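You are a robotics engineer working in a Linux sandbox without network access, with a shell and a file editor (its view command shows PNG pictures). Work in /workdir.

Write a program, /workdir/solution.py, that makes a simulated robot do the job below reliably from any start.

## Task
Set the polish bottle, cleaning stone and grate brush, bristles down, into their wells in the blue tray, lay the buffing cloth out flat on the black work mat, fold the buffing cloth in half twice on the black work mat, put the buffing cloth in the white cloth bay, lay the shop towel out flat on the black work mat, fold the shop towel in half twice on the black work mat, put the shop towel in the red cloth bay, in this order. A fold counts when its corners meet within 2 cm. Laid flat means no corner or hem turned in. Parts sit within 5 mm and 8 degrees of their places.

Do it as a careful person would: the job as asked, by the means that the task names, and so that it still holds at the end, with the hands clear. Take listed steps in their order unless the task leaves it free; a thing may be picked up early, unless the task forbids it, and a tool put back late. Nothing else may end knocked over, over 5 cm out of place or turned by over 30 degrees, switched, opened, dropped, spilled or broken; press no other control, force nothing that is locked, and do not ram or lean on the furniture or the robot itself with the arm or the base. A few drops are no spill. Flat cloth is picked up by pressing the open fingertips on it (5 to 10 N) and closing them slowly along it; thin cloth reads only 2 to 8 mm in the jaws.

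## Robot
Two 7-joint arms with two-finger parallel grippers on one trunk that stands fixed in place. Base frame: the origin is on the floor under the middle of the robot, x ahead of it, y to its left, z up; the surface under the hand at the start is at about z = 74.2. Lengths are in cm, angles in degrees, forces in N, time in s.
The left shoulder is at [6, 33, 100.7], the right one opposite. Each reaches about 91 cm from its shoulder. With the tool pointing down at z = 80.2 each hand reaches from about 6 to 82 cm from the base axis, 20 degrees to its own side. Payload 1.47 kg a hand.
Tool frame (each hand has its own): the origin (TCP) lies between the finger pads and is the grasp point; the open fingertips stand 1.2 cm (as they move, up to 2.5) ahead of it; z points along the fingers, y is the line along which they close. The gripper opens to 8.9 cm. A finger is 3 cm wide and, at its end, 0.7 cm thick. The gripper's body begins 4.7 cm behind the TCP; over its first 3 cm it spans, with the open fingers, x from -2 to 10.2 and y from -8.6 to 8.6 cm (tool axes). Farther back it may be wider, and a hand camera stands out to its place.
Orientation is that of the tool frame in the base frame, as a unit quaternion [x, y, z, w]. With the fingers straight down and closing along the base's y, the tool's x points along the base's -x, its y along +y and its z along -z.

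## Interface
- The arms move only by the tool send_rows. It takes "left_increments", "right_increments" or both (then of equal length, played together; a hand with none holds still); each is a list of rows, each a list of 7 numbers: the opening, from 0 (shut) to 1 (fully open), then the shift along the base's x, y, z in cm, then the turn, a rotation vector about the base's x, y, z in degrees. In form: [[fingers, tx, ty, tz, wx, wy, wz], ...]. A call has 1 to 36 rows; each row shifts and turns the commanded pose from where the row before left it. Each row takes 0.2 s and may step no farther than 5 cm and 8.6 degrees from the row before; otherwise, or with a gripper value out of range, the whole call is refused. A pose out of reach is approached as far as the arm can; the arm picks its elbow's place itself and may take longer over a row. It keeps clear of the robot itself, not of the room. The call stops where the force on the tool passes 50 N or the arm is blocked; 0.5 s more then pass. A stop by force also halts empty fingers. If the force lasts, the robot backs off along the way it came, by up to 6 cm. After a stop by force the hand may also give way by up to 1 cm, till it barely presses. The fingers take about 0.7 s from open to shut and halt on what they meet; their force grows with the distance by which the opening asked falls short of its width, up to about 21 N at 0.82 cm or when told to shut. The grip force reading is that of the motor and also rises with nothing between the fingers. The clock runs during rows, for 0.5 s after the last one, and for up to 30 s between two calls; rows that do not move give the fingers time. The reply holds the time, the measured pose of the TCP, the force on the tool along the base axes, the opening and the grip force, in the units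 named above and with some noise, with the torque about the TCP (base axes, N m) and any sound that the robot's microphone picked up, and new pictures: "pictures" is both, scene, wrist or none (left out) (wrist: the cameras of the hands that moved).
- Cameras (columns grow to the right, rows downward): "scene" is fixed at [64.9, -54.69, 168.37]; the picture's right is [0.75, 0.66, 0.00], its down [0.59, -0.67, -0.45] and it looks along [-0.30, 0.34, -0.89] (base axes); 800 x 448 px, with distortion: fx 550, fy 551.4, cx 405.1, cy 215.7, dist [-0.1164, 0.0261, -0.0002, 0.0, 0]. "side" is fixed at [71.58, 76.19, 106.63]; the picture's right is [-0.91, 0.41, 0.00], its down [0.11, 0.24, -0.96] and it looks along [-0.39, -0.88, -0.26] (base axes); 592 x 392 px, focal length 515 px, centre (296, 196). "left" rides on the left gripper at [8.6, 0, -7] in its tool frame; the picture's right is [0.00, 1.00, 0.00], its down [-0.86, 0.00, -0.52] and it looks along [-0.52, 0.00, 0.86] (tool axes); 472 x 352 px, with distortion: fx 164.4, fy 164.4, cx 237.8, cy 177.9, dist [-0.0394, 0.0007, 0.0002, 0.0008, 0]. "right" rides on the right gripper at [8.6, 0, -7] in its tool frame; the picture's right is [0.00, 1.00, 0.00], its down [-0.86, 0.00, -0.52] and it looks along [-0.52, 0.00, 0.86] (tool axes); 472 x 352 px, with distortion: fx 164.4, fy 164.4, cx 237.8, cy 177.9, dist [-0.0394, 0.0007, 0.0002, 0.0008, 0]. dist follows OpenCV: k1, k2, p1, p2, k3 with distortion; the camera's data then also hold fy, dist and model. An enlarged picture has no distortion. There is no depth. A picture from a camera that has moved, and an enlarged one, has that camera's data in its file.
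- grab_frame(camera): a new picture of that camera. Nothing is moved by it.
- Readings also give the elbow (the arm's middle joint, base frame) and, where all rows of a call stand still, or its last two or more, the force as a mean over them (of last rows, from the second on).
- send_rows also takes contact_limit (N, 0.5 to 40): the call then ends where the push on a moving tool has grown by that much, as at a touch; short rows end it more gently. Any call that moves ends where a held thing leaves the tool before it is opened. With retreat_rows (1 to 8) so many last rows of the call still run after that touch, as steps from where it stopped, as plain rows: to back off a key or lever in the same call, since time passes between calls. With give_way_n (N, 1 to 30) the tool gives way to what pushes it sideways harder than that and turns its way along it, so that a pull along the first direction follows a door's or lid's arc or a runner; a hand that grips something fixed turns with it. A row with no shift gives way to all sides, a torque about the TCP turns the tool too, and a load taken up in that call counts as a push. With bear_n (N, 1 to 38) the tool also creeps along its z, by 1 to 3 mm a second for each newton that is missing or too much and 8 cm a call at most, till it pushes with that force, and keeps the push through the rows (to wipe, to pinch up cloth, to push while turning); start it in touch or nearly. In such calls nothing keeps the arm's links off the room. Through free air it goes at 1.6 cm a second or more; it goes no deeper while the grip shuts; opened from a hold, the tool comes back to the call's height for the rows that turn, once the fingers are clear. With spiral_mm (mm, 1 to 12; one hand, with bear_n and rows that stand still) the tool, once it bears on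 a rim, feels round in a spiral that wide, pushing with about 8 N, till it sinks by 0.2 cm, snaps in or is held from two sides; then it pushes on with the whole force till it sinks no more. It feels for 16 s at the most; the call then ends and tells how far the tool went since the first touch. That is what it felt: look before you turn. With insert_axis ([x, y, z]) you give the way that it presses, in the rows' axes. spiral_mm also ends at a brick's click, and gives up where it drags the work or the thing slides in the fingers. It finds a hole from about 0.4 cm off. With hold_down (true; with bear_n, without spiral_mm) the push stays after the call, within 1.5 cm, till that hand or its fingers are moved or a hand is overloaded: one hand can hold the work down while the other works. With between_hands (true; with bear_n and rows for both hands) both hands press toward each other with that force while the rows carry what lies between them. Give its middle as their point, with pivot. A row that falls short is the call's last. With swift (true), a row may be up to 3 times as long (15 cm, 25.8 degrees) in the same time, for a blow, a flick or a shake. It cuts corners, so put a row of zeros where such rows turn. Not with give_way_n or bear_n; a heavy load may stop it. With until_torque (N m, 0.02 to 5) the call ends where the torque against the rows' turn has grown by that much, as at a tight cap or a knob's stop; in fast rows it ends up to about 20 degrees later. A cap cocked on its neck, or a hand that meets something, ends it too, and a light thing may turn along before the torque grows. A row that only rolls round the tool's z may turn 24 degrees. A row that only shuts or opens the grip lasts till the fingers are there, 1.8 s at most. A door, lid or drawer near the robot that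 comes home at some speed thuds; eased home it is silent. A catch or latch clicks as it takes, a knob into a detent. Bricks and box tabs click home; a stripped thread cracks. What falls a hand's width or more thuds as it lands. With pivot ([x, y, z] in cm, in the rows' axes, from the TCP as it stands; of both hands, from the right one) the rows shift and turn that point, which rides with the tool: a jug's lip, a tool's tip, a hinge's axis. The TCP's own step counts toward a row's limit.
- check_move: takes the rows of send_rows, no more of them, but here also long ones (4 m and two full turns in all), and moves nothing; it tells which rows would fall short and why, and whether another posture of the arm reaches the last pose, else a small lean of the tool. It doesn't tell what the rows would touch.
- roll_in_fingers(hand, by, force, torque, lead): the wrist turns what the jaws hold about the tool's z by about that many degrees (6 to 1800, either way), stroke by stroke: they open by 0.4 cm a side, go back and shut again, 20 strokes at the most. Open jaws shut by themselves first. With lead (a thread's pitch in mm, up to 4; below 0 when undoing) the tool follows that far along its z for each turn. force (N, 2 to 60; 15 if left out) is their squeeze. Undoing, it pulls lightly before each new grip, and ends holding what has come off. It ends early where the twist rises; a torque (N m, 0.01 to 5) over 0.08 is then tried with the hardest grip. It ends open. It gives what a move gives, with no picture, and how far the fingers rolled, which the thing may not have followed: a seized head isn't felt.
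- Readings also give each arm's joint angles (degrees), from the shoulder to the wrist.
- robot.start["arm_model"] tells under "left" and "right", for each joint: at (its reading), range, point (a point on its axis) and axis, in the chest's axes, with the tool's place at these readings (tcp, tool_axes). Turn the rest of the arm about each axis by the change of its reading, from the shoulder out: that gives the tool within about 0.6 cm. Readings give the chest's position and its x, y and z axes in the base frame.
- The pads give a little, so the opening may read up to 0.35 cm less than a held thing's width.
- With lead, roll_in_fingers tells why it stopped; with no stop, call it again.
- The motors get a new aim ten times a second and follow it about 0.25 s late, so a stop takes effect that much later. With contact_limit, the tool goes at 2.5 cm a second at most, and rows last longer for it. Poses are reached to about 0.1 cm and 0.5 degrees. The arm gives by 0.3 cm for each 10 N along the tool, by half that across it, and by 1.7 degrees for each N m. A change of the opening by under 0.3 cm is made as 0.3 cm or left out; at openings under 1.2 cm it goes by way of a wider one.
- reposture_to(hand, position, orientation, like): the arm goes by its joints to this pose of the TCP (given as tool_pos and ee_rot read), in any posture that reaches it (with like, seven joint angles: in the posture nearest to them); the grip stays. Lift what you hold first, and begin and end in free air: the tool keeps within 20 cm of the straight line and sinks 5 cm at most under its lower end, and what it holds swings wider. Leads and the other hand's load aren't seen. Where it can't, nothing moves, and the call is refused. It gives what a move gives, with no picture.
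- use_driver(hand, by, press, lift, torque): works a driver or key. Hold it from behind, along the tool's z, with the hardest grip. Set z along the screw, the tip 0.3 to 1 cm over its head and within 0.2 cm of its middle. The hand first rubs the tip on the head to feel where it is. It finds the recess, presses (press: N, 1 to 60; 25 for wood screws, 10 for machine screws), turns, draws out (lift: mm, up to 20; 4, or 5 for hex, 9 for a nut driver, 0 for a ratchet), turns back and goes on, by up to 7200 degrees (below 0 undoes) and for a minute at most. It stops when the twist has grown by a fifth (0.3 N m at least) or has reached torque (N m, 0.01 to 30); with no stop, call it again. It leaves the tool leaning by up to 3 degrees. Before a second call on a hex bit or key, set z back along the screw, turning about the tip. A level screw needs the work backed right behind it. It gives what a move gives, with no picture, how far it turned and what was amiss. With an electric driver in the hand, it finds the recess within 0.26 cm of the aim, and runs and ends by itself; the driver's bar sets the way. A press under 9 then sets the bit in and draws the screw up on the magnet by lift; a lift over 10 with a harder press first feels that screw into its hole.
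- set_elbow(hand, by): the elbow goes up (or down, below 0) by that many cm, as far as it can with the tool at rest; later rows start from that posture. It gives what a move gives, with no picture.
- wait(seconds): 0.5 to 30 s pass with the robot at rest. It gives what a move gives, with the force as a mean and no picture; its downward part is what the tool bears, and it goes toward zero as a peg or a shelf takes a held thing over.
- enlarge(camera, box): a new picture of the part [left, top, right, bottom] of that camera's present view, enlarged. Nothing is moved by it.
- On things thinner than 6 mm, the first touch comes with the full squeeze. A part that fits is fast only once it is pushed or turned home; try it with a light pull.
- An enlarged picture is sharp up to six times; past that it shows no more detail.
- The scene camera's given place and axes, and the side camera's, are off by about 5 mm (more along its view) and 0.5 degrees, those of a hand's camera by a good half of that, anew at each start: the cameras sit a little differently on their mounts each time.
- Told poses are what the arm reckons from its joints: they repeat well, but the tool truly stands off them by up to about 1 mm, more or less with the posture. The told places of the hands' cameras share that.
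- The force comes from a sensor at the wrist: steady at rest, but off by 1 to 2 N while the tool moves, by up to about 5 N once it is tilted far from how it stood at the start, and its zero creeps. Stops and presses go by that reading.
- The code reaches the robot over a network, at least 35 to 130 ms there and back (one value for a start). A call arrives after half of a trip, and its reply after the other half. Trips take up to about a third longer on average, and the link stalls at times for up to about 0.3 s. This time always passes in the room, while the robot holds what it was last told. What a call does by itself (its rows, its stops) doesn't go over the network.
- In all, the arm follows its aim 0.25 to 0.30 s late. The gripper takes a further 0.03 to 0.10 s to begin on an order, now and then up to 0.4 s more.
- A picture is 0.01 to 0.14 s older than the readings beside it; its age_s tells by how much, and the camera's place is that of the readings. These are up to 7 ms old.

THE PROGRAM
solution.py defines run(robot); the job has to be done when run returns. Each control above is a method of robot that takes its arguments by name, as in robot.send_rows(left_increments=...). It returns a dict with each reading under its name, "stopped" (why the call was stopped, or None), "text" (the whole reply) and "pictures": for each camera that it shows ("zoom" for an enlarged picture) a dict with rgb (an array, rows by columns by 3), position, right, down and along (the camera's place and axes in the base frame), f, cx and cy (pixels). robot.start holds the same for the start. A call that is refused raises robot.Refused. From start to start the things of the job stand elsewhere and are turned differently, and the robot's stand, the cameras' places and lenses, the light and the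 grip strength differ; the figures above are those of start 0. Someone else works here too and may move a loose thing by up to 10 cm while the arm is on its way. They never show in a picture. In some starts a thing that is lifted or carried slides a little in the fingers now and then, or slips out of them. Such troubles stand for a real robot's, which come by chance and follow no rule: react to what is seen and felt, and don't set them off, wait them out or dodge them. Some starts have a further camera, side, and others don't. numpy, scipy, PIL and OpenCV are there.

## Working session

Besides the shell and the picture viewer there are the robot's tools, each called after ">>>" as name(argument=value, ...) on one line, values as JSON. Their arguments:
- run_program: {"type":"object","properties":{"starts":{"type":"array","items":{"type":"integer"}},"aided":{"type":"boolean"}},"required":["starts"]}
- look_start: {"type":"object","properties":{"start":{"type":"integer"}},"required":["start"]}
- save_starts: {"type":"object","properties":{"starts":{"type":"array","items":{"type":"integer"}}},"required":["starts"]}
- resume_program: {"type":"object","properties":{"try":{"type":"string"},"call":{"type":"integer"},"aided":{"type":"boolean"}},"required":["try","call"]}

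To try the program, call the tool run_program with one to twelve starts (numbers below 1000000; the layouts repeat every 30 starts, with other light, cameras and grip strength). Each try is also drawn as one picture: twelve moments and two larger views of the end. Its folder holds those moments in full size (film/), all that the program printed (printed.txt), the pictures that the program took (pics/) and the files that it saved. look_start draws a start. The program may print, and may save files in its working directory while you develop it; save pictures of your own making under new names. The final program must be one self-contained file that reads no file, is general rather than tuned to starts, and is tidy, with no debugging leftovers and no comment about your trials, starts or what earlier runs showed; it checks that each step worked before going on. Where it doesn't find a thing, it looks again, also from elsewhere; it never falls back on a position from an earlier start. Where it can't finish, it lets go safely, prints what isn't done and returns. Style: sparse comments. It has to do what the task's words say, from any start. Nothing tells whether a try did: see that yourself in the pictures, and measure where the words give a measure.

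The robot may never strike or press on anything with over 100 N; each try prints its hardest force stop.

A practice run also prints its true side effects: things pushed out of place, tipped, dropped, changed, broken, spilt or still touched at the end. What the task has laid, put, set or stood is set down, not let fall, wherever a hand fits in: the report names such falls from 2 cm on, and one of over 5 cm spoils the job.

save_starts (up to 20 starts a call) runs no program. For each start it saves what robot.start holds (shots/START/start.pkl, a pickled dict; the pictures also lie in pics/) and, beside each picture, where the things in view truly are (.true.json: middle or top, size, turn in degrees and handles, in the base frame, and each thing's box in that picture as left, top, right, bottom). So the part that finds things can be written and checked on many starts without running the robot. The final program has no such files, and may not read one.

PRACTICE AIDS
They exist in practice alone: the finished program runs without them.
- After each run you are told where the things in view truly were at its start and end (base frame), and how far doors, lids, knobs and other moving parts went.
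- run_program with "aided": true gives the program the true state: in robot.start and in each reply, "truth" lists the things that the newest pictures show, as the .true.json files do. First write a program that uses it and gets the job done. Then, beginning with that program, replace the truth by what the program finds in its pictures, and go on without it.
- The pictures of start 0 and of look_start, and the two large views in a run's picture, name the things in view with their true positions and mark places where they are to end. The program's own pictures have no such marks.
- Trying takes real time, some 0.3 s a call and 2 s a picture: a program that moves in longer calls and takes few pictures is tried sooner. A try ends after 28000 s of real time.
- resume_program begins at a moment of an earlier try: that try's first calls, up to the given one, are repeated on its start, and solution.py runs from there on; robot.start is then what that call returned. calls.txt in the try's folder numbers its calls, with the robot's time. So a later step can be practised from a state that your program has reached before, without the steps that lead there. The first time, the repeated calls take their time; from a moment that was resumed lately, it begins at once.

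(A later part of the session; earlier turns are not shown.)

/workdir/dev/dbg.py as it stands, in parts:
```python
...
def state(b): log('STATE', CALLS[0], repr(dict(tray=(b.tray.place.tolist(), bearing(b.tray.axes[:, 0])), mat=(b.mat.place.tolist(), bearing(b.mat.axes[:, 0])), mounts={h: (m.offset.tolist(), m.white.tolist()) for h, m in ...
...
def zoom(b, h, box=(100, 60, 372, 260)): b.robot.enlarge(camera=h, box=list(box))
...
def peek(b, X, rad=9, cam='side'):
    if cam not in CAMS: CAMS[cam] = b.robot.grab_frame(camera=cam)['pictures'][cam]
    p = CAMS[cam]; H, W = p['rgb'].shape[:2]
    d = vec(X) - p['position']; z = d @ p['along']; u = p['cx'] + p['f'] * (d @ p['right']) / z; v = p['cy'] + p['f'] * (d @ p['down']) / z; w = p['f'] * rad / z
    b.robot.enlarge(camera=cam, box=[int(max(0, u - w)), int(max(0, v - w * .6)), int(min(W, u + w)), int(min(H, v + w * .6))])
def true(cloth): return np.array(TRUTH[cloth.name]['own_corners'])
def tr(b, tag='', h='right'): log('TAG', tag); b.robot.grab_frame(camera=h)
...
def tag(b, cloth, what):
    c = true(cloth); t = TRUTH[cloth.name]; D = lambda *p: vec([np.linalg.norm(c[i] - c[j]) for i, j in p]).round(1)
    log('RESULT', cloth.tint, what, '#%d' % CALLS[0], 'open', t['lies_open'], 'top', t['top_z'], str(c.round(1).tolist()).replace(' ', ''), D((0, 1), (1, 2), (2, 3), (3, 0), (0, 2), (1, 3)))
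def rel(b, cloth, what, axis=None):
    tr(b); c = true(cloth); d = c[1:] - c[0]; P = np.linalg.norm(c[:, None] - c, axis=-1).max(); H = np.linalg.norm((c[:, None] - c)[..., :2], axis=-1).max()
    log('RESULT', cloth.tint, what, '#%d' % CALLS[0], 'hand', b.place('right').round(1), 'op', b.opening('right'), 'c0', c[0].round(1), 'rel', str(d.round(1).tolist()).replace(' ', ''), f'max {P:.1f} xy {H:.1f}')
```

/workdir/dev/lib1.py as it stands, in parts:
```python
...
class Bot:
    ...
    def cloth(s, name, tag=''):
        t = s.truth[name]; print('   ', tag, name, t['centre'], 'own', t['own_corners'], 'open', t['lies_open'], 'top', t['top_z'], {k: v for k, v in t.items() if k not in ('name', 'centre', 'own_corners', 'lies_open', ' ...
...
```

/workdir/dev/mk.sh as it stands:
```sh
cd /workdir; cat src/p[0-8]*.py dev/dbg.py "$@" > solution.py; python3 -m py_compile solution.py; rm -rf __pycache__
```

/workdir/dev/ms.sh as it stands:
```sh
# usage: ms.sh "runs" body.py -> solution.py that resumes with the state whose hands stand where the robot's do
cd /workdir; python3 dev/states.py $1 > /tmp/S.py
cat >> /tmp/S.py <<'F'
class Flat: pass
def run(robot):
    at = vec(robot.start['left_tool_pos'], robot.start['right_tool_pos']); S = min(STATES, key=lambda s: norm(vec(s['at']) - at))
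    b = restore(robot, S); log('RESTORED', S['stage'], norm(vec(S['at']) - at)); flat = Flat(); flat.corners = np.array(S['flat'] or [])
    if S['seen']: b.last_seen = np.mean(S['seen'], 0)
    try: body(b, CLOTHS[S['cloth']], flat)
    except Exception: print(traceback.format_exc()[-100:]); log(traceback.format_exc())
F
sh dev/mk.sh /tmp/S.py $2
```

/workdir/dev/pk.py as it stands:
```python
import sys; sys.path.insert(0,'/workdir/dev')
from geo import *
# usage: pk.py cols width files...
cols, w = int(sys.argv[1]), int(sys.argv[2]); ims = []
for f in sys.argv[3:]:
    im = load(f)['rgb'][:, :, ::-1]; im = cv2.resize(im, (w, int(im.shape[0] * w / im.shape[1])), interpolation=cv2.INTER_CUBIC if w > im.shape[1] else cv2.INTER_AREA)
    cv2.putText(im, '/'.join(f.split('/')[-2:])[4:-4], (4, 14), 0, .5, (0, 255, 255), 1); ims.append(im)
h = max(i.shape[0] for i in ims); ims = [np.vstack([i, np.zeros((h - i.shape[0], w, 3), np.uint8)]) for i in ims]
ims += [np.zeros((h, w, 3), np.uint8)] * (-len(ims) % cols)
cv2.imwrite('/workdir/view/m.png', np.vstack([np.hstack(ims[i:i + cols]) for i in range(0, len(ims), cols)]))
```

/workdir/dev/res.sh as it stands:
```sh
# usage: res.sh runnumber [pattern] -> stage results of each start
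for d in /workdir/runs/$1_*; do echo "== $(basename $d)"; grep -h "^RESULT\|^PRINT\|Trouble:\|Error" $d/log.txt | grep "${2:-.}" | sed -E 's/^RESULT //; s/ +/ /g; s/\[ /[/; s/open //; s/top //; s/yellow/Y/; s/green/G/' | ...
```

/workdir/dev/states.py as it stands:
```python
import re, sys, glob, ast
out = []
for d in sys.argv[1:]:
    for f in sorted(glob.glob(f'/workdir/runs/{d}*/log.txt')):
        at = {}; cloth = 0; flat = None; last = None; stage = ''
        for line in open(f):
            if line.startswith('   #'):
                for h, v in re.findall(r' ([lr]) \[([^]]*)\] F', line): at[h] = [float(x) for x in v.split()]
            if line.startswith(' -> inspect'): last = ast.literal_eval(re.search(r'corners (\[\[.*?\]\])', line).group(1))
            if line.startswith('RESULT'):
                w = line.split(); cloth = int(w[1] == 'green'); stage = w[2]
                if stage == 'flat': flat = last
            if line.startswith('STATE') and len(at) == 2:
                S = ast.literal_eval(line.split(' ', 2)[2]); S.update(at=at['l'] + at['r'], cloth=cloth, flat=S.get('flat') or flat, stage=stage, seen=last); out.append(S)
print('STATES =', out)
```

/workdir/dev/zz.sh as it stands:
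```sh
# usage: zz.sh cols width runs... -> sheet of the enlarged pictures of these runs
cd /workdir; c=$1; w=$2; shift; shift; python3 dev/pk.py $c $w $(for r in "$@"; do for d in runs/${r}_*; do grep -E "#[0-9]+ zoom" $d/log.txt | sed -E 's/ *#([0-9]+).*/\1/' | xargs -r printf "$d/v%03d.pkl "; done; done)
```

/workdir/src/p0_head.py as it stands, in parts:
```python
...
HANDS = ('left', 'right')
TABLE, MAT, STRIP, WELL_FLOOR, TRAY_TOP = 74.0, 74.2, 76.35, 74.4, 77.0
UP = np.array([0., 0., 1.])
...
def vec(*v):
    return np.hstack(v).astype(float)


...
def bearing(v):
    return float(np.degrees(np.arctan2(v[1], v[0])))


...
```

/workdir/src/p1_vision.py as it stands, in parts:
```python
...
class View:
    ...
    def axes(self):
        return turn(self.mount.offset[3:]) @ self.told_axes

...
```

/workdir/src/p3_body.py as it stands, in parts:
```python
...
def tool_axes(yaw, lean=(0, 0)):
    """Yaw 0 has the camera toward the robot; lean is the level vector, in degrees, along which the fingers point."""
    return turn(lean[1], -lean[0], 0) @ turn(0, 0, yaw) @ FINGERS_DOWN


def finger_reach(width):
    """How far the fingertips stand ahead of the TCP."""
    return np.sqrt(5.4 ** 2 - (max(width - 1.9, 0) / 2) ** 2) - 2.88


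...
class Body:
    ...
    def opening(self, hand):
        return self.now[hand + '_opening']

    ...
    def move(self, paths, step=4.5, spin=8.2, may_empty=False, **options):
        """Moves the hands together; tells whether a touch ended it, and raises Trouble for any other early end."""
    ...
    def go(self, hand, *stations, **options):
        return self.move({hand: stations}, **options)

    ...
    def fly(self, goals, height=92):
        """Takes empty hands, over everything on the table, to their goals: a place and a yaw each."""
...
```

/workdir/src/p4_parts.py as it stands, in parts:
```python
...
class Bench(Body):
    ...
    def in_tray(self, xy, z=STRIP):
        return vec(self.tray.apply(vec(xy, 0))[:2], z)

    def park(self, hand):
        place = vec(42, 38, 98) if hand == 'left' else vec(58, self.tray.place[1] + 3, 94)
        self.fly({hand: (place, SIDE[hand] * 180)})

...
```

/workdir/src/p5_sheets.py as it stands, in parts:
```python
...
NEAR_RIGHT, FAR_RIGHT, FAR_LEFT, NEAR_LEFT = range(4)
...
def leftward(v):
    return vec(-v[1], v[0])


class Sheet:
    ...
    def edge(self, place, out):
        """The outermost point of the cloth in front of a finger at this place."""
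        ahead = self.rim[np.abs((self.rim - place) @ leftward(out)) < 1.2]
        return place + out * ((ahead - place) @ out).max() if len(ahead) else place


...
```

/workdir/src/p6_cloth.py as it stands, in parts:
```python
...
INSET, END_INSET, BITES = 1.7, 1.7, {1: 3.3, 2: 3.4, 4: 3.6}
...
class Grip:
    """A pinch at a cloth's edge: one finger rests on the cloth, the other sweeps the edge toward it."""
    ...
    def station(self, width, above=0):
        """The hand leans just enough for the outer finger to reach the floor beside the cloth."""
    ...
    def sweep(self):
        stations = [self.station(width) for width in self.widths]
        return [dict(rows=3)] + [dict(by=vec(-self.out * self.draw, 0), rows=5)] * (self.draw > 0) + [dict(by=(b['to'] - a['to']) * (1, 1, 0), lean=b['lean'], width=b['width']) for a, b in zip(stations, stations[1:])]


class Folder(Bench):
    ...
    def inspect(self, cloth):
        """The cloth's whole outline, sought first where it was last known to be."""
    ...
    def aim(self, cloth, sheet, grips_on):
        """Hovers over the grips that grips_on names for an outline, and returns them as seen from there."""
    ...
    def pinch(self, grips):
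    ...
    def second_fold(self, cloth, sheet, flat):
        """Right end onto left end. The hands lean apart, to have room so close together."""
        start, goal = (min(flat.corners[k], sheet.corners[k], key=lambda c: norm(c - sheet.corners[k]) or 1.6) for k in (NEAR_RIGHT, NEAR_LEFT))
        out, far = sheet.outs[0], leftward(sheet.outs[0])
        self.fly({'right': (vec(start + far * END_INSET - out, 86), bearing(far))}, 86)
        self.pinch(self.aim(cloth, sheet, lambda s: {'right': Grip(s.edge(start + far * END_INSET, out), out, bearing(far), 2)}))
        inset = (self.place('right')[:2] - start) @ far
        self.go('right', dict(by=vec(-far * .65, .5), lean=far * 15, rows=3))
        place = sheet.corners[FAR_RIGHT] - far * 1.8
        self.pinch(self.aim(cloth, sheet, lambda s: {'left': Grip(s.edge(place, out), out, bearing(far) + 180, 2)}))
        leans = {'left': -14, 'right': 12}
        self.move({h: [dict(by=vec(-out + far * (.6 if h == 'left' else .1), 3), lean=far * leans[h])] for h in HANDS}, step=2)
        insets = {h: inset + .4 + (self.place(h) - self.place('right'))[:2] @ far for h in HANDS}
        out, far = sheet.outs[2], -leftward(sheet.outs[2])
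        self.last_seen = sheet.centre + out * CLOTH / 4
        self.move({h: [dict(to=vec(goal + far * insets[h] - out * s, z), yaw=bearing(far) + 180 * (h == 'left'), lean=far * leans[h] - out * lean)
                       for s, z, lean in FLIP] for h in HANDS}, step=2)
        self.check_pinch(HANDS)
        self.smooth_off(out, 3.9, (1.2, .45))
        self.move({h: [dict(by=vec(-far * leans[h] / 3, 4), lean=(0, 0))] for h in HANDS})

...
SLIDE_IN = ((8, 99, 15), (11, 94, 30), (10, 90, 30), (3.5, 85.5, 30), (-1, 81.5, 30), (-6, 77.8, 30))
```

View /workdir/view/m.png

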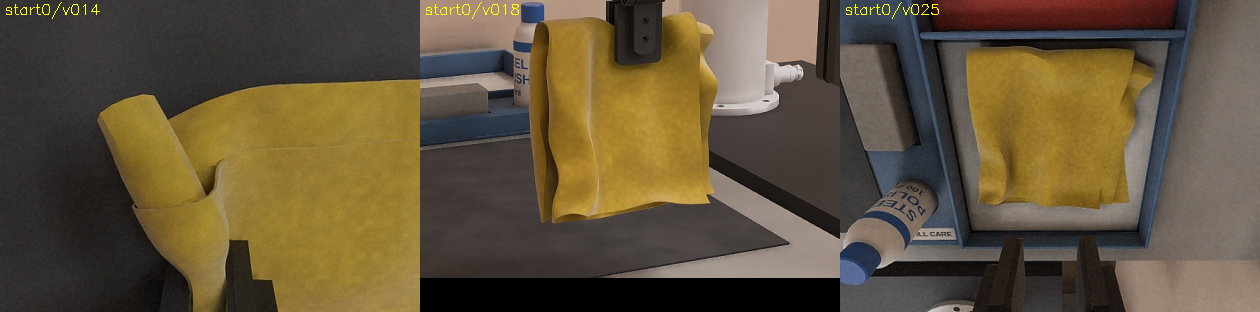

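```bash
cd /workdir; cat > dev/y7.py <<'E'
def scoop_station(edge, out, yaw, inward, width, lean=35, above=0):
    _, across, along = tool_axes(yaw, -out * lean).T
    pad = vec(edge - out * inward, MAT + .7 * np.sin(np.radians(lean)) + .05 + above)
    return dict(to=pad - along * finger_reach(width) - across * np.sign(across[:2] @ out) * width / 2, yaw=yaw, lean=-out * lean, width=width)
def body(b, cloth, flat):
    sheet = b.inspect(cloth); rel(b, cloth, 'fold2')
    self = b; P = vec(sheet.centre, 75.5)
    self.park('left')
    out = sheet.outs[0]; far = leftward(out); aside = FROM_HEM - 7
    place = sheet.corners[NEAR_LEFT] + far * FROM_HEM + out * 13
    g = self.aim(cloth, sheet, lambda s: {'right': Grip(s.edge(place, out), out, bearing(out) - 90 * np.sign(cloth.bay[0]), 4)})['right']
    S = lambda *a, **k: scoop_station(g.edge, g.out, g.yaw, *a, lean=LEAN, **k)
    b.go('right', S(-1, 4.5, above=5), S(-.8, 4.5, above=.6), dict(S(-.6, 4.5), rows=3), dict(S(IN, 4.5), rows=6), dict(rows=1)); zoom(b, 'right', (150, 90, 322, 220)); rel(b, cloth, 'under')
    b.go('right', *[S(IN + .3 * k / 8, w) for k, w in enumerate(np.linspace(4.5, 1.3, 9))], dict(rows=1)); zoom(b, 'right', (150, 90, 322, 220))
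    b.go('right', dict(S(IN + .3, .4), width=0)); b.go('right', dict(rows=2))
    rel(b, cloth, 'pinched'); zoom(b, 'right', (150, 90, 322, 220))
    self.go('right', *[dict(by=vec(-out * back, up), lean=-out * lean) for back, up, lean in ((1.5, 4.5, 20), (3.5, 4.5, 5), (4, 3, 0), (1, 4.5, 0))], step=2); rel(b, cloth, 'lift')
    peek(b, b.place('right') - 8 * UP, 14)
    bay, outward = self.in_tray(cloth.bay)[:2], self.tray.axes[:2, 0] * np.sign(cloth.bay[0])
    self.last_seen = bay; bay = bay + leftward(-outward) * aside - outward * .7
    self.go('right', dict(z=104), dict(to=vec(max(bay[0], 40), bay[1] + 4, 104), yaw=bearing(self.tray.axes[:, 0]) - 270), step=3); rel(b, cloth, 'over')
    self.go('right', *[dict(to=vec(bay + outward * (s + (z > 80) * 1.2), z + (z > 80) * 1.), lean=outward * lean) for s, z, lean in SLIDE_IN], step=1.5)
    self.go('right', dict(by=vec(-outward * .8, .3), width=2.4, rows=2), dict(by=vec(-outward, 2), rows=3), dict(by=3 * UP), dict(z=92, lean=(0, 0)), may_empty=True)
    b.fly({'right': (vec(b.last_seen, 92), -180)}); zoom(b, 'right', (120, 60, 352, 232)); rel(b, cloth, 'bay')
FROM_HEM, IN, LEAN = 6, 1.5, 35
E
sh dev/ms.sh 080 dev/y7.py
```

```text
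(no output)
```

>>> resume_program(try="080_start0", call=161, aided=true)

```text
start 0: the program ran to its end; ended at 328 s after 29 calls; force stops 0; side effects: none; picture: runs/085_start0/film.png
truly, at the start (base frame, cm): polish bottle middle [46.0, -0.5, 80.1], turned 168.0 degrees; cleaning stone middle [33.0, -6.5, 76.3], turned -17.0 degrees; grate brush middle [51.1, -21.3, 76.1], turned -60.0 degrees; buffing cloth middle [29.9, 26.3, 74.5], its own corners [[19.6, 39.8, 74.1], [20.8, 13.5, 74.1], [39.4, 12.4, 74.1], [40.0, 38.9, 74.1]], 64% lying open; black work mat top [40.6, -11.1, 74.2], turned -90.0 degrees; white cloth bay top [31.6, -45.3, 74.3], turned -90.0 degrees; shop towel middle [59.6, 26.7, 74.9], its own corners [[54.1, 40.9, 74.1], [45.8, 15.9, 74.2], [67.5, 12.9, 74.1], [72.2, 38.2, 74.1]], 61% lying open; red cloth bay top [49.6, -45.3, 74.3], turned -90.0 degrees; care kit tray middle [40.6, -42.1, 75.5], turned -90.0 degrees
truly, at the end (base frame, cm): polish bottle middle [28.4, -32.7, 80.3], turned 169.0 degrees; cleaning stone middle [37.1, -32.5, 76.5], turned -90.0 degrees; grate brush middle [50.6, -32.5, 76.3], turned -90.0 degrees; buffing cloth middle [32.8, -45.8, 74.8], its own corners [[25.6, -53.4, 74.5], [27.9, -51.8, 75.8], [26.4, -51.9, 75.7], [26.1, -52.5, 75.0]], 27% lying open; black work mat top [40.6, -11.1, 74.2], turned -90.0 degrees; white cloth bay top [32.3, -45.5, 74.3], turned -89.0 degrees; shop towel middle [59.6, 26.7, 74.9], its own corners [[54.1, 40.9, 74.1], [45.8, 15.9, 74.2], [67.5, 12.9, 74.1], [72.2, 38.2, 74.1]], 61% lying open; red cloth bay top [50.3, -45.2, 74.3], turned -89.0 degrees; care kit tray middle [41.3, -42.2, 75.5], turned -89.0 degrees; polish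 carton middle [80.2, 34.1, 80.5], turned -88.0 degrees; gas valve middle [46.2, 76.1, 77.1], turned -90.0 degrees
```

```bash
cd /workdir; sh dev/res.sh 085; sh dev/zz.sh 3 400 085
```

```text
== 085_start0
Y fold2 #4 hand [40. -13.9 94.1] op 0.0 c0 [30.5 4.8 74.3] rel [[0.3,-0.3,1.4],[-0.1,0.5,1.0],[-0.2,-0.3,0.1]] max 1.5 xy 0.9
Y under #10 hand [36.4 -6.6 77.8] op 4.51 c0 [30.5 4.8 74.3] rel [[0.3,-0.2,1.4],[-0.1,0.5,1.0],[-0.2,-0.3,0.1]] max 1.4 xy 0.8
Y pinched #15 hand [36.3 -8. 76.9] op 0.38 c0 [30.5 4.8 74.3] rel [[0.1,-1.4,1.4],[-0.2,0.0,1.0],[-0.2,-0.2,0.2]] max 2.0 xy 1.4
Y lift #18 hand [36.3 2. 93.3] op 0.32 c0 [30.4 0.4 77.9] rel [[0.1,2.9,2.7],[0.0,2.4,1.1],[0.6,1.6,0.4]] max 4.0 xy 2.9
Y over #23 hand [40. -42.2 103.9] op 0.32 c0 [ 41.4 -48.7 88.6] rel [[-2.7,1.0,2.7],[-1.7,0.8,1.1],[-0.9,1.3,0.4]] max 3.9 xy 2.9
Y bay #29 hand [31.5 -45.2 92. ] op 2.4 c0 [ 25.6 -53.4 74.5] rel [[2.3,1.6,1.3],[0.8,1.5,1.2],[0.5,0.9,0.5]] max 3.1 xy 2.8
```

View /workdir/view/m.png

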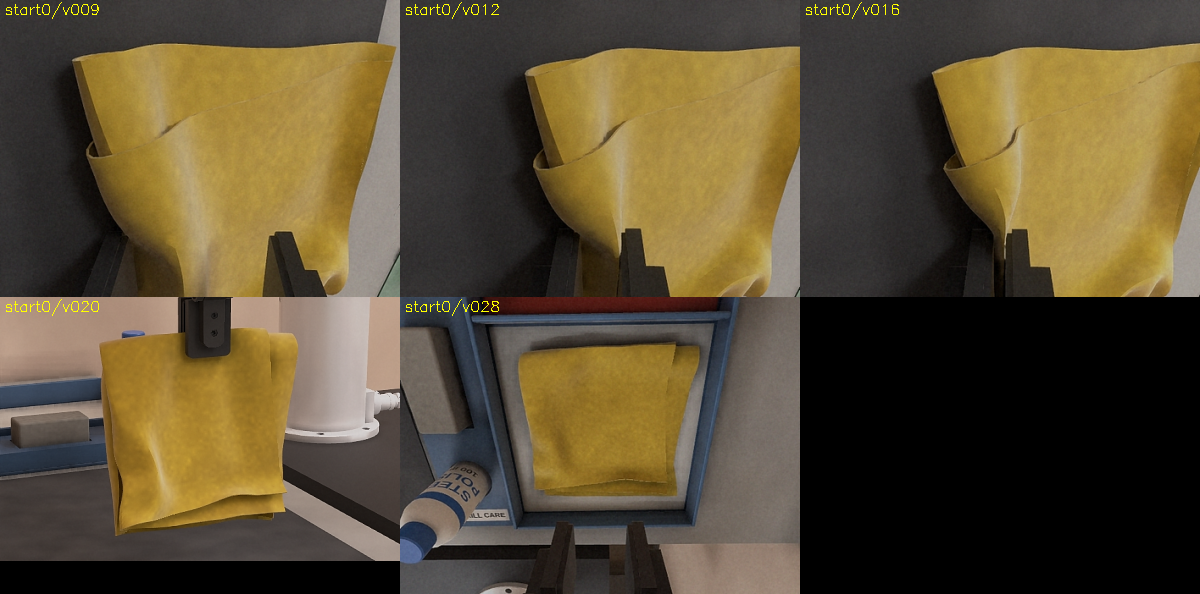

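```bash
cd /workdir; cat > dev/y8.py <<'E'
def body(b, cloth, flat):
    WATCH[0] = cloth.name; tr(b); tag(b, cloth, 'fold1'); c = true(cloth); self = b
    sheet = b.inspect(cloth); b.park('left')
    start = flat.corners[NEAR_RIGHT]; out, far = sheet.outs[0], leftward(sheet.outs[0])
    b.fly({'right': (vec(c[1][0] + 4, c[1][1] + 2, 78.5), 0)}, 86); zoom(b, 'right', (90, 60, 290, 200))
    b.fly({'right': (vec(c[1][0] + 1.5, c[1][1] + 2, 80), -90)}, 84) if 0 else None
    self.fly({'right': (vec(start + far * END_INSET - out, 86), bearing(far))}, 86)
    BITES[2] = BITE
    grips = self.aim(cloth, sheet, lambda s: {'right': Grip(s.edge(start + far * END_INSET, out), out, bearing(far), 2)})
    self.move({h: [g.station(g.widths[0], above) for above in (4, .8)] for h, g in grips.items()})
    self.move({h: [dict(g.station(g.widths[0], .25), rows=2), dict(rows=1)] for h, g in grips.items()})
    S = grips['right'].sweep()
    for part in (S[:1], S[1:4], S[4:6], S[6:8], S[8:]):
        self.move({'right': part}, bear_n=6); zoom(b, 'right', (170, 130, 302, 230)); rel(b, cloth, 'sweep')
    self.move({h: [dict(by=-.22 * self.axes(h)[:, 2], rows=2)] for h in grips})
    self.move({h: [dict(width=0)] for h in grips}); b.go('right', dict(rows=2)); zoom(b, 'right', (170, 130, 302, 230)); rel(b, cloth, 'shut')
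    b.go('right', dict(by=vec(-out, 3)), step=2); zoom(b, 'right', (170, 130, 302, 230)); tag(b, cloth, 'up %.2f' % b.opening('right'))
BITE = 5.0
E
sh dev/ms.sh 076 dev/y8.py
```

```text
(no output)
```

>>> resume_program(try="076_start28", call=217, aided=true)

```text
start 28: the program ran to its end; ended at 417 s after 34 calls; force stops 0; side effects: dry cloth is still touched; picture: runs/086_start28/film.png
truly, at the start (base frame, cm): polish bottle middle [55.1, -21.6, 80.1], turned -42.0 degrees; cleaning stone middle [63.4, -9.0, 76.3], turned 173.0 degrees; grate brush middle [44.8, -14.5, 76.1], turned 79.0 degrees; buffing cloth middle [39.5, 22.6, 74.6], its own corners [[29.0, 35.9, 74.1], [30.5, 9.8, 74.1], [49.3, 8.9, 74.1], [49.3, 35.1, 74.1]], 62% lying open; black work mat top [50.6, -11.1, 74.2], turned -90.0 degrees; white cloth bay top [41.6, -45.3, 74.3], turned -90.0 degrees; shop towel middle [67.2, 22.5, 74.8], its own corners [[64.6, 37.5, 74.1], [51.6, 14.6, 74.2], [72.5, 7.3, 74.1], [81.8, 31.4, 74.1]], 61% lying open; red cloth bay top [59.6, -45.3, 74.3], turned -90.0 degrees; care kit tray middle [50.6, -42.1, 75.5], turned -90.0 degrees
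truly, at the end (base frame, cm): polish bottle middle [38.0, -32.6, 80.3], turned -42.0 degrees; cleaning stone middle [46.6, -32.5, 76.5], turned 90.0 degrees; grate brush middle [60.1, -32.5, 76.3], turned 90.0 degrees; buffing cloth middle [42.0, -45.2, 75.4], its own corners [[36.6, -47.8, 74.7], [36.9, -50.6, 75.8], [35.0, -50.7, 75.2], [34.6, -48.7, 74.7]], 23% lying open; black work mat top [50.6, -11.1, 74.2], turned -90.0 degrees; white cloth bay top [41.7, -45.3, 74.3], turned -90.0 degrees; shop towel middle [41.7, -9.9, 75.2], its own corners [[35.7, 3.9, 74.3], [36.1, -19.1, 75.9], [34.8, -18.5, 78.2], [35.0, 3.6, 75.5]], 47% lying open; red cloth bay top [59.7, -45.3, 74.3], turned -90.0 degrees; care kit tray middle [50.7, -42.1, 75.5], turned -90.0 degrees
```

```bash
cd /workdir; sh dev/res.sh 086; sh dev/zz.sh 4 330 086
```

```text
== 086_start28
G fold1 #1 0.52 75.9 [[35.7,3.9,74.3],[35.5,-24.0,74.3],[34.8,-23.8,75.4],[35.4,4.0,75.5]] [27.9 1.3 27.8 1.2 27.7 28. ]
G sweep #15 hand [37. -22.1 76.3] op 6.4 c0 [35.7 3.9 74.3] rel [[-0.2,-27.9,0.0],[-1.3,-27.7,0.5],[-0.3,0.1,1.2]] max 28.0 xy 28.0
G sweep #18 hand [37.1 -21.4 76.6] op 4.55 c0 [35.7 3.9 74.3] rel [[-0.2,-27.3,0.0],[-1.2,-27.4,0.5],[-0.5,-0.1,1.1]] max 27.4 xy 27.4
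G sweep #21 hand [37.1 -20.8 76.7] op 3.17 c0 [35.7 3.9 74.3] rel [[-0.1,-26.0,0.0],[-1.1,-26.2,0.3],[-0.7,-0.3,1.1]] max 26.2 xy 26.2
G sweep #24 hand [37.1 -20.2 76.8] op 1.85 c0 [35.7 3.9 74.3] rel [[-0.1,-24.7,0.0],[-1.1,-24.8,0.2],[-0.7,-0.3,1.1]] max 24.8 xy 24.8
G sweep #27 hand [37.1 -19.7 76.8] op 0.99 c0 [35.7 3.9 74.3] rel [[-0.1,-23.8,0.0],[-1.0,-23.6,0.5],[-0.7,-0.3,1.2]] max 23.8 xy 23.8
G shut #32 hand [37.1 -19.6 76.9] op 0.69 c0 [35.7 3.9 74.3] rel [[-0.1,-23.9,0.0],[-1.0,-23.4,0.7],[-0.7,-0.3,1.2]] max 23.9 xy 23.9
G up 0.69 #34 0.47 79.6 [[35.7,3.9,74.3],[36.1,-19.1,75.9],[34.8,-18.5,78.2],[35.0,3.6,75.5]] [23.1 2.7 22.3 1.4 22.8 22.7]
```

View /workdir/view/m.png

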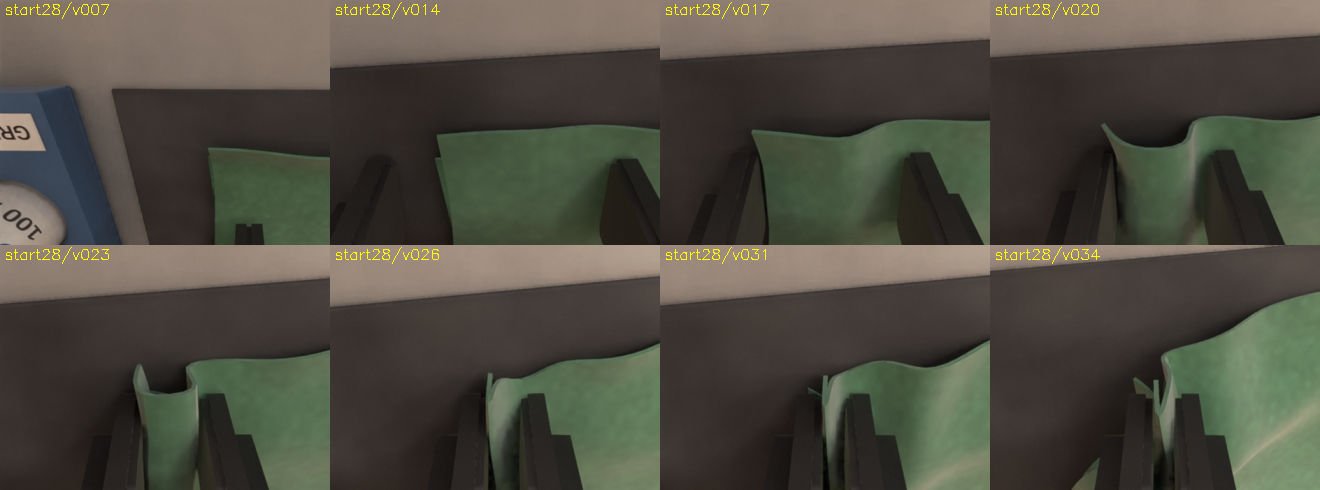

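```bash
cd /workdir; python3 - <<'E'
s=open('src/p6_cloth.py').read()
a=s.index("        out, far = sheet.outs[0], leftward(sheet.outs[0])\n        self.fly({'right': (vec(start")
b=s.index("        insets = {h: inset")
s=s[:a]+"""        out, far = sheet.outs[0], leftward(sheet.outs[0])
        self.fly({'left': (vec(sheet.corners[FAR_RIGHT] + far * 4 - out * 12, 90), bearing(far) + 180), 'right': (vec(start + far * END_INSET - out, 86), bearing(far))}, 86)
        near = self.aim(cloth, sheet, lambda s: {'right': Grip(s.edge(start + far * END_INSET, out), out, bearing(far), 2)})
        self.go('right', dict(by=vec(-far * 4, 6)))
        place = sheet.corners[FAR_RIGHT] - far * 1.8
        self.pinch(self.aim(cloth, sheet, lambda s: {'left': Grip(s.edge(place, out), out, bearing(far) + 180, 2)}))
        self.go('left', dict(by=vec(far * .65, .5), lean=-far * 15, rows=3))
        self.go('right', dict(near['right'].station(4), z=84))
        HOOK(self, 'left')
        self.pinch(near)
        HOOK(self, 'right')
        inset = (self.place('right')[:2] - start) @ far
        leans = {'left': -14, 'right': 12}
        self.move({h: [dict(by=vec(-out - far * (.6 if h == 'right' else .1), 3 - .5 * (h == 'left')), lean=far * leans[h])] for h in HANDS}, step=2)
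        HOOK(self, 'up')
"""+s[b:]
s=s.replace("insets = {h: inset + .4 + (self","insets = {h: inset + .3 + (self")
open('src/p6_cloth.py','w').write(s)
E
cat >> dev/dbg.py <<'E'
def HOOK(b, what): pass
E
cat > dev/y9.py <<'E'
def HOOK(b, what):
    zoom(b, 'right', (150, 90, 322, 220)); rel(b, CL[0], what + ' lop %.2f' % b.opening('left'))
CL = [0]
def body(b, cloth, flat):
    CL[0] = cloth
    sheet = b.inspect(cloth); tag(b, cloth, 'fold1')
    b.second_fold(cloth, sheet, flat); sheet = b.inspect(cloth); rel(b, cloth, 'fold2'); state(b)
    c = true(cloth)[0]; b.park('left'); b.fly({'right': (vec(sheet.centre, 90), -180)}); zoom(b, 'right', (120, 60, 352, 232))
E
sh dev/ms.sh 076 dev/y9.py
```

```text
(no output)
```

>>> resume_program(try="076_start28", call=217, aided=true)

```text
start 28: the program ran to its end; ended at 442 s after 38 calls; force stops 0; side effects: none; picture: runs/087_start28/film.png
truly, at the start (base frame, cm): polish bottle middle [55.1, -21.6, 80.1], turned -42.0 degrees; cleaning stone middle [63.4, -9.0, 76.3], turned 173.0 degrees; grate brush middle [44.8, -14.5, 76.1], turned 79.0 degrees; buffing cloth middle [39.5, 22.6, 74.6], its own corners [[29.0, 35.9, 74.1], [30.5, 9.8, 74.1], [49.3, 8.9, 74.1], [49.3, 35.1, 74.1]], 62% lying open; black work mat top [50.6, -11.1, 74.2], turned -90.0 degrees; white cloth bay top [41.6, -45.3, 74.3], turned -90.0 degrees; shop towel middle [67.2, 22.5, 74.8], its own corners [[64.6, 37.5, 74.1], [51.6, 14.6, 74.2], [72.5, 7.3, 74.1], [81.8, 31.4, 74.1]], 61% lying open; red cloth bay top [59.6, -45.3, 74.3], turned -90.0 degrees; care kit tray middle [50.6, -42.1, 75.5], turned -90.0 degrees
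truly, at the end (base frame, cm): polish bottle middle [38.0, -32.6, 80.3], turned -42.0 degrees; cleaning stone middle [46.6, -32.5, 76.5], turned 90.0 degrees; grate brush middle [60.1, -32.5, 76.3], turned 90.0 degrees; buffing cloth middle [42.0, -45.2, 75.4], its own corners [[36.6, -47.8, 74.7], [36.9, -50.6, 75.8], [35.0, -50.7, 75.2], [34.6, -48.7, 74.7]], 23% lying open; black work mat top [50.6, -11.1, 74.2], turned -90.0 degrees; white cloth bay top [41.7, -45.3, 74.3], turned -90.0 degrees; shop towel middle [42.2, -2.5, 74.9], its own corners [[35.7, 3.9, 74.3], [37.3, 4.1, 74.7], [37.3, 5.7, 74.3], [35.3, 3.7, 75.4]], 28% lying open; red cloth bay top [59.7, -45.3, 74.3], turned -90.0 degrees; care kit tray middle [50.7, -42.1, 75.5], turned -90.0 degrees
```

```bash
cd /workdir; sh dev/res.sh 087; sh dev/zz.sh 4 330 087
```

```text
== 087_start28
G fold1 #3 0.52 75.9 [[35.7,3.9,74.3],[35.5,-24.0,74.3],[34.8,-23.8,75.4],[35.4,4.0,75.5]] [27.9 1.3 27.8 1.2 27.7 28. ]
G left lop 0.89 #18 hand [36.8 -22.8 84. ] op 3.99 c0 [35.7 3.9 74.3] rel [[0.5,-28.0,0.2],[1.0,-28.1,1.0],[-0.2,-0.1,1.2]] max 28.1 xy 28.1
G right lop 0.89 #25 hand [36.9 -21.2 76.8] op 0.33 c0 [35.7 3.9 74.3] rel [[1.5,-25.1,1.7],[0.3,-25.1,2.6],[-0.3,-0.2,1.2]] max 25.2 xy 25.1
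G up lop 0.89 #28 hand [36.4 -20.2 79.8] op 0.33 c0 [35.7 3.9 74.3] rel [[1.1,-24.2,4.7],[-0.1,-24.0,5.4],[-0.3,-0.2,1.2]] max 24.7 xy 24.2
G fold2 #35 hand [41.8 -15.6 94. ] op 2.38 c0 [35.7 3.9 74.3] rel [[1.6,0.2,0.4],[1.6,1.8,0.0],[-0.4,-0.2,1.1]] max 3.0 xy 2.8
```

View /workdir/view/m.png

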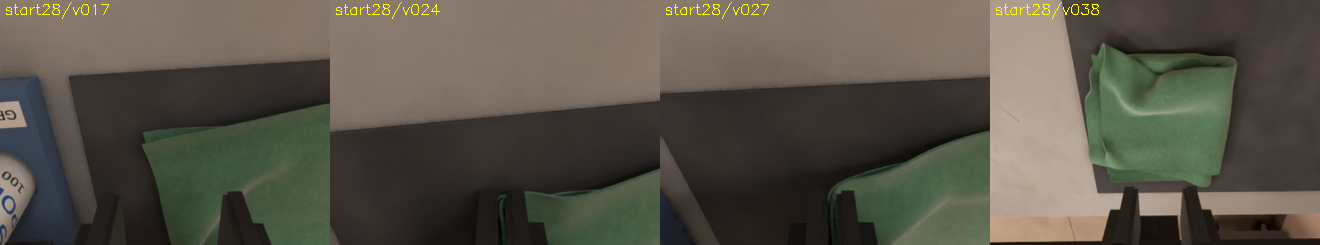

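```bash
cd /workdir; for d in runs/076_start{0,28,3,9} runs/077_start28; do echo == $d; awk '/^second_fold/{f=1;n=0} f&&/^pinch/{n++} f&&n==1&&/gf (1[1-9]|2[0-9])\./&&!/bear/{l=$0} f&&n==1&&/true/{gsub(/ F\[[^]]*\]| ey .*| t[0-9.]+ send/,"",l); print l, substr($0,1,100); f=0}' $d/log.txt; done
```

```text
== runs/076_start0
   #140  r [ 32.15 -20.22  77.2 ] op 0.45 gf 21.0       true [[30.5,4.8,74.3],[31.2,-20.3,74.4],[30.0,-20.2,74.8],[30.6,4.8,75.5]] d [25.1  1.3 25.   
   #233  r [ 31.96 -21.52  77.32] op 0.35 gf 16.3       true [[30.5,3.5,74.3],[31.2,-21.6,75.6],[30.5,-21.6,76.6],[29.5,2.9,75.4]] d [25.1  1.2 24.5  
== runs/076_start28
   #128  r [ 36.84 -19.73  77.25] op 0.4 gf 25.1       true [[35.9,5.2,74.3],[36.2,-19.7,74.6],[34.7,-19.6,74.8],[36.0,5.1,75.4]] d [24.9  1.5 24.7  
   #226  r [ 36.45 -21.16  77.13] op 1.06 gf 25.3       true [[35.7,3.9,74.3],[36.0,-21.3,75.8],[35.5,-20.9,74.8],[35.4,4.0,75.4]] d [25.2  1.2 24.9  
== runs/076_start3
   #149  r [ 42.14 -10.11  77.21] op 0.48 gf 17.9       true [[40.9,15.0,74.3],[41.0,-10.1,74.4],[39.7,-10.7,75.0],[41.4,14.9,75.5]] d [25.1  1.6 25.7
   #247  r [ 42.17 -11.34  77.21] op 0.88 gf 27.6       true [[41.2,13.8,74.3],[42.0,-11.1,75.8],[40.6,-11.0,76.9],[40.8,13.7,75.5]] d [25.   1.8 24.7
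== runs/076_start9
   #130  r [34.38 -4.8  77.18] op 0.44 gf 19.8       true [[33.5,20.3,74.3],[33.6,-4.8,74.3],[32.2,-4.7,74.7],[33.5,20.0,75.5]] d [25.1  1.5 24.7  
   #236  r [34.41 -5.76 77.21] op 1.12 gf 17.7       true [[34.5,19.6,74.3],[34.0,-5.9,75.7],[33.0,-5.4,74.8],[34.1,19.6,75.5]] d [25.5  1.4 25.   
== runs/077_start28
   #13  l [ 47.13 -23.75  85.99] op 0.0 gf 19.4       true [[35.7,3.9,74.3],[36.1,-21.0,75.3],[36.7,-21.6,76.0],[35.4,3.9,75.5]] d [24.9  1.1 25.5  
```

>>> resume_program(try="076_start0", call=131, aided=true)

```text
start 0: the program ran to its end; ended at 289 s after 42 calls; force stops 0; side effects: none; picture: runs/088_start0/film.png
truly, at the start (base frame, cm): polish bottle middle [46.0, -0.5, 80.1], turned 168.0 degrees; cleaning stone middle [33.0, -6.5, 76.3], turned -17.0 degrees; grate brush middle [51.1, -21.3, 76.1], turned -60.0 degrees; buffing cloth middle [29.9, 26.3, 74.5], its own corners [[19.6, 39.8, 74.1], [20.8, 13.5, 74.1], [39.4, 12.4, 74.1], [40.0, 38.9, 74.1]], 64% lying open; black work mat top [40.6, -11.1, 74.2], turned -90.0 degrees; white cloth bay top [31.6, -45.3, 74.3], turned -90.0 degrees; shop towel middle [59.6, 26.7, 74.9], its own corners [[54.1, 40.9, 74.1], [45.8, 15.9, 74.2], [67.5, 12.9, 74.1], [72.2, 38.2, 74.1]], 61% lying open; red cloth bay top [49.6, -45.3, 74.3], turned -90.0 degrees; care kit tray middle [40.6, -42.1, 75.5], turned -90.0 degrees
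truly, at the end (base frame, cm): polish bottle middle [27.8, -32.5, 80.3], turned 168.0 degrees; cleaning stone middle [36.6, -32.4, 76.5], turned -91.0 degrees; grate brush middle [50.0, -32.6, 76.3], turned -91.0 degrees; buffing cloth middle [37.9, -1.8, 74.8], its own corners [[31.0, 4.5, 74.3], [34.2, 3.2, 75.4], [34.0, 7.7, 74.1], [30.3, 2.7, 75.4]], 29% lying open; black work mat top [40.6, -11.1, 74.2], turned -90.0 degrees; white cloth bay top [31.6, -45.3, 74.3], turned -90.0 degrees; shop towel middle [59.6, 26.7, 74.9], its own corners [[54.1, 40.9, 74.1], [45.8, 15.9, 74.2], [67.5, 12.9, 74.1], [72.2, 38.2, 74.1]], 61% lying open; red cloth bay top [49.6, -45.3, 74.3], turned -90.0 degrees; care kit tray middle [40.6, -42.1, 75.5], turned -90.0 degrees; polish carton middle [80.2, 34.1, 80.5], turned -88.0 degrees; gas valve middle [46.2, 76.1, 77.1], turned -90.0 degrees
```

```bash
cd /workdir; sh dev/res.sh 088; sh dev/zz.sh 4 330 088
```

```text
== 088_start0
Y fold1 #3 0.5 76.3 [[30.5,4.8,74.3],[31.0,-23.1,74.3],[30.5,-22.7,75.5],[30.6,4.9,75.5]] [27.9 1.4 27.6 1.2 27.5 28. ]
Y left lop 0.26 #22 hand [32.5 -21.8 84. ] op 4.0 c0 [31. 4.5 74.3] rel [[2.0,-27.7,0.0],[3.0,-28.9,2.0],[-0.2,-1.4,1.2]] max 29.1 xy 29.1
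Y right lop 0.26 #29 hand [32.6 -20.4 76.9] op 0.19 c0 [31. 4.5 74.3] rel [[2.7,-24.7,0.1],[2.4,-25.0,4.2],[-0.5,-1.6,1.2]] max 25.5 xy 25.1
Y up lop 0.26 #32 hand [32. -19.3 79.8] op 0.19 c0 [31. 4.5 74.3] rel [[2.7,-23.9,3.3],[2.1,-23.8,6.9],[-0.5,-1.6,1.2]] max 24.9 xy 24.1
Y fold2 #39 hand [40.1 -14.6 93.9] op 2.4 c0 [31. 4.5 74.3] rel [[3.2,-1.3,1.1],[3.0,3.2,-0.2],[-0.7,-1.8,1.1]] max 6.4 xy 6.2
```

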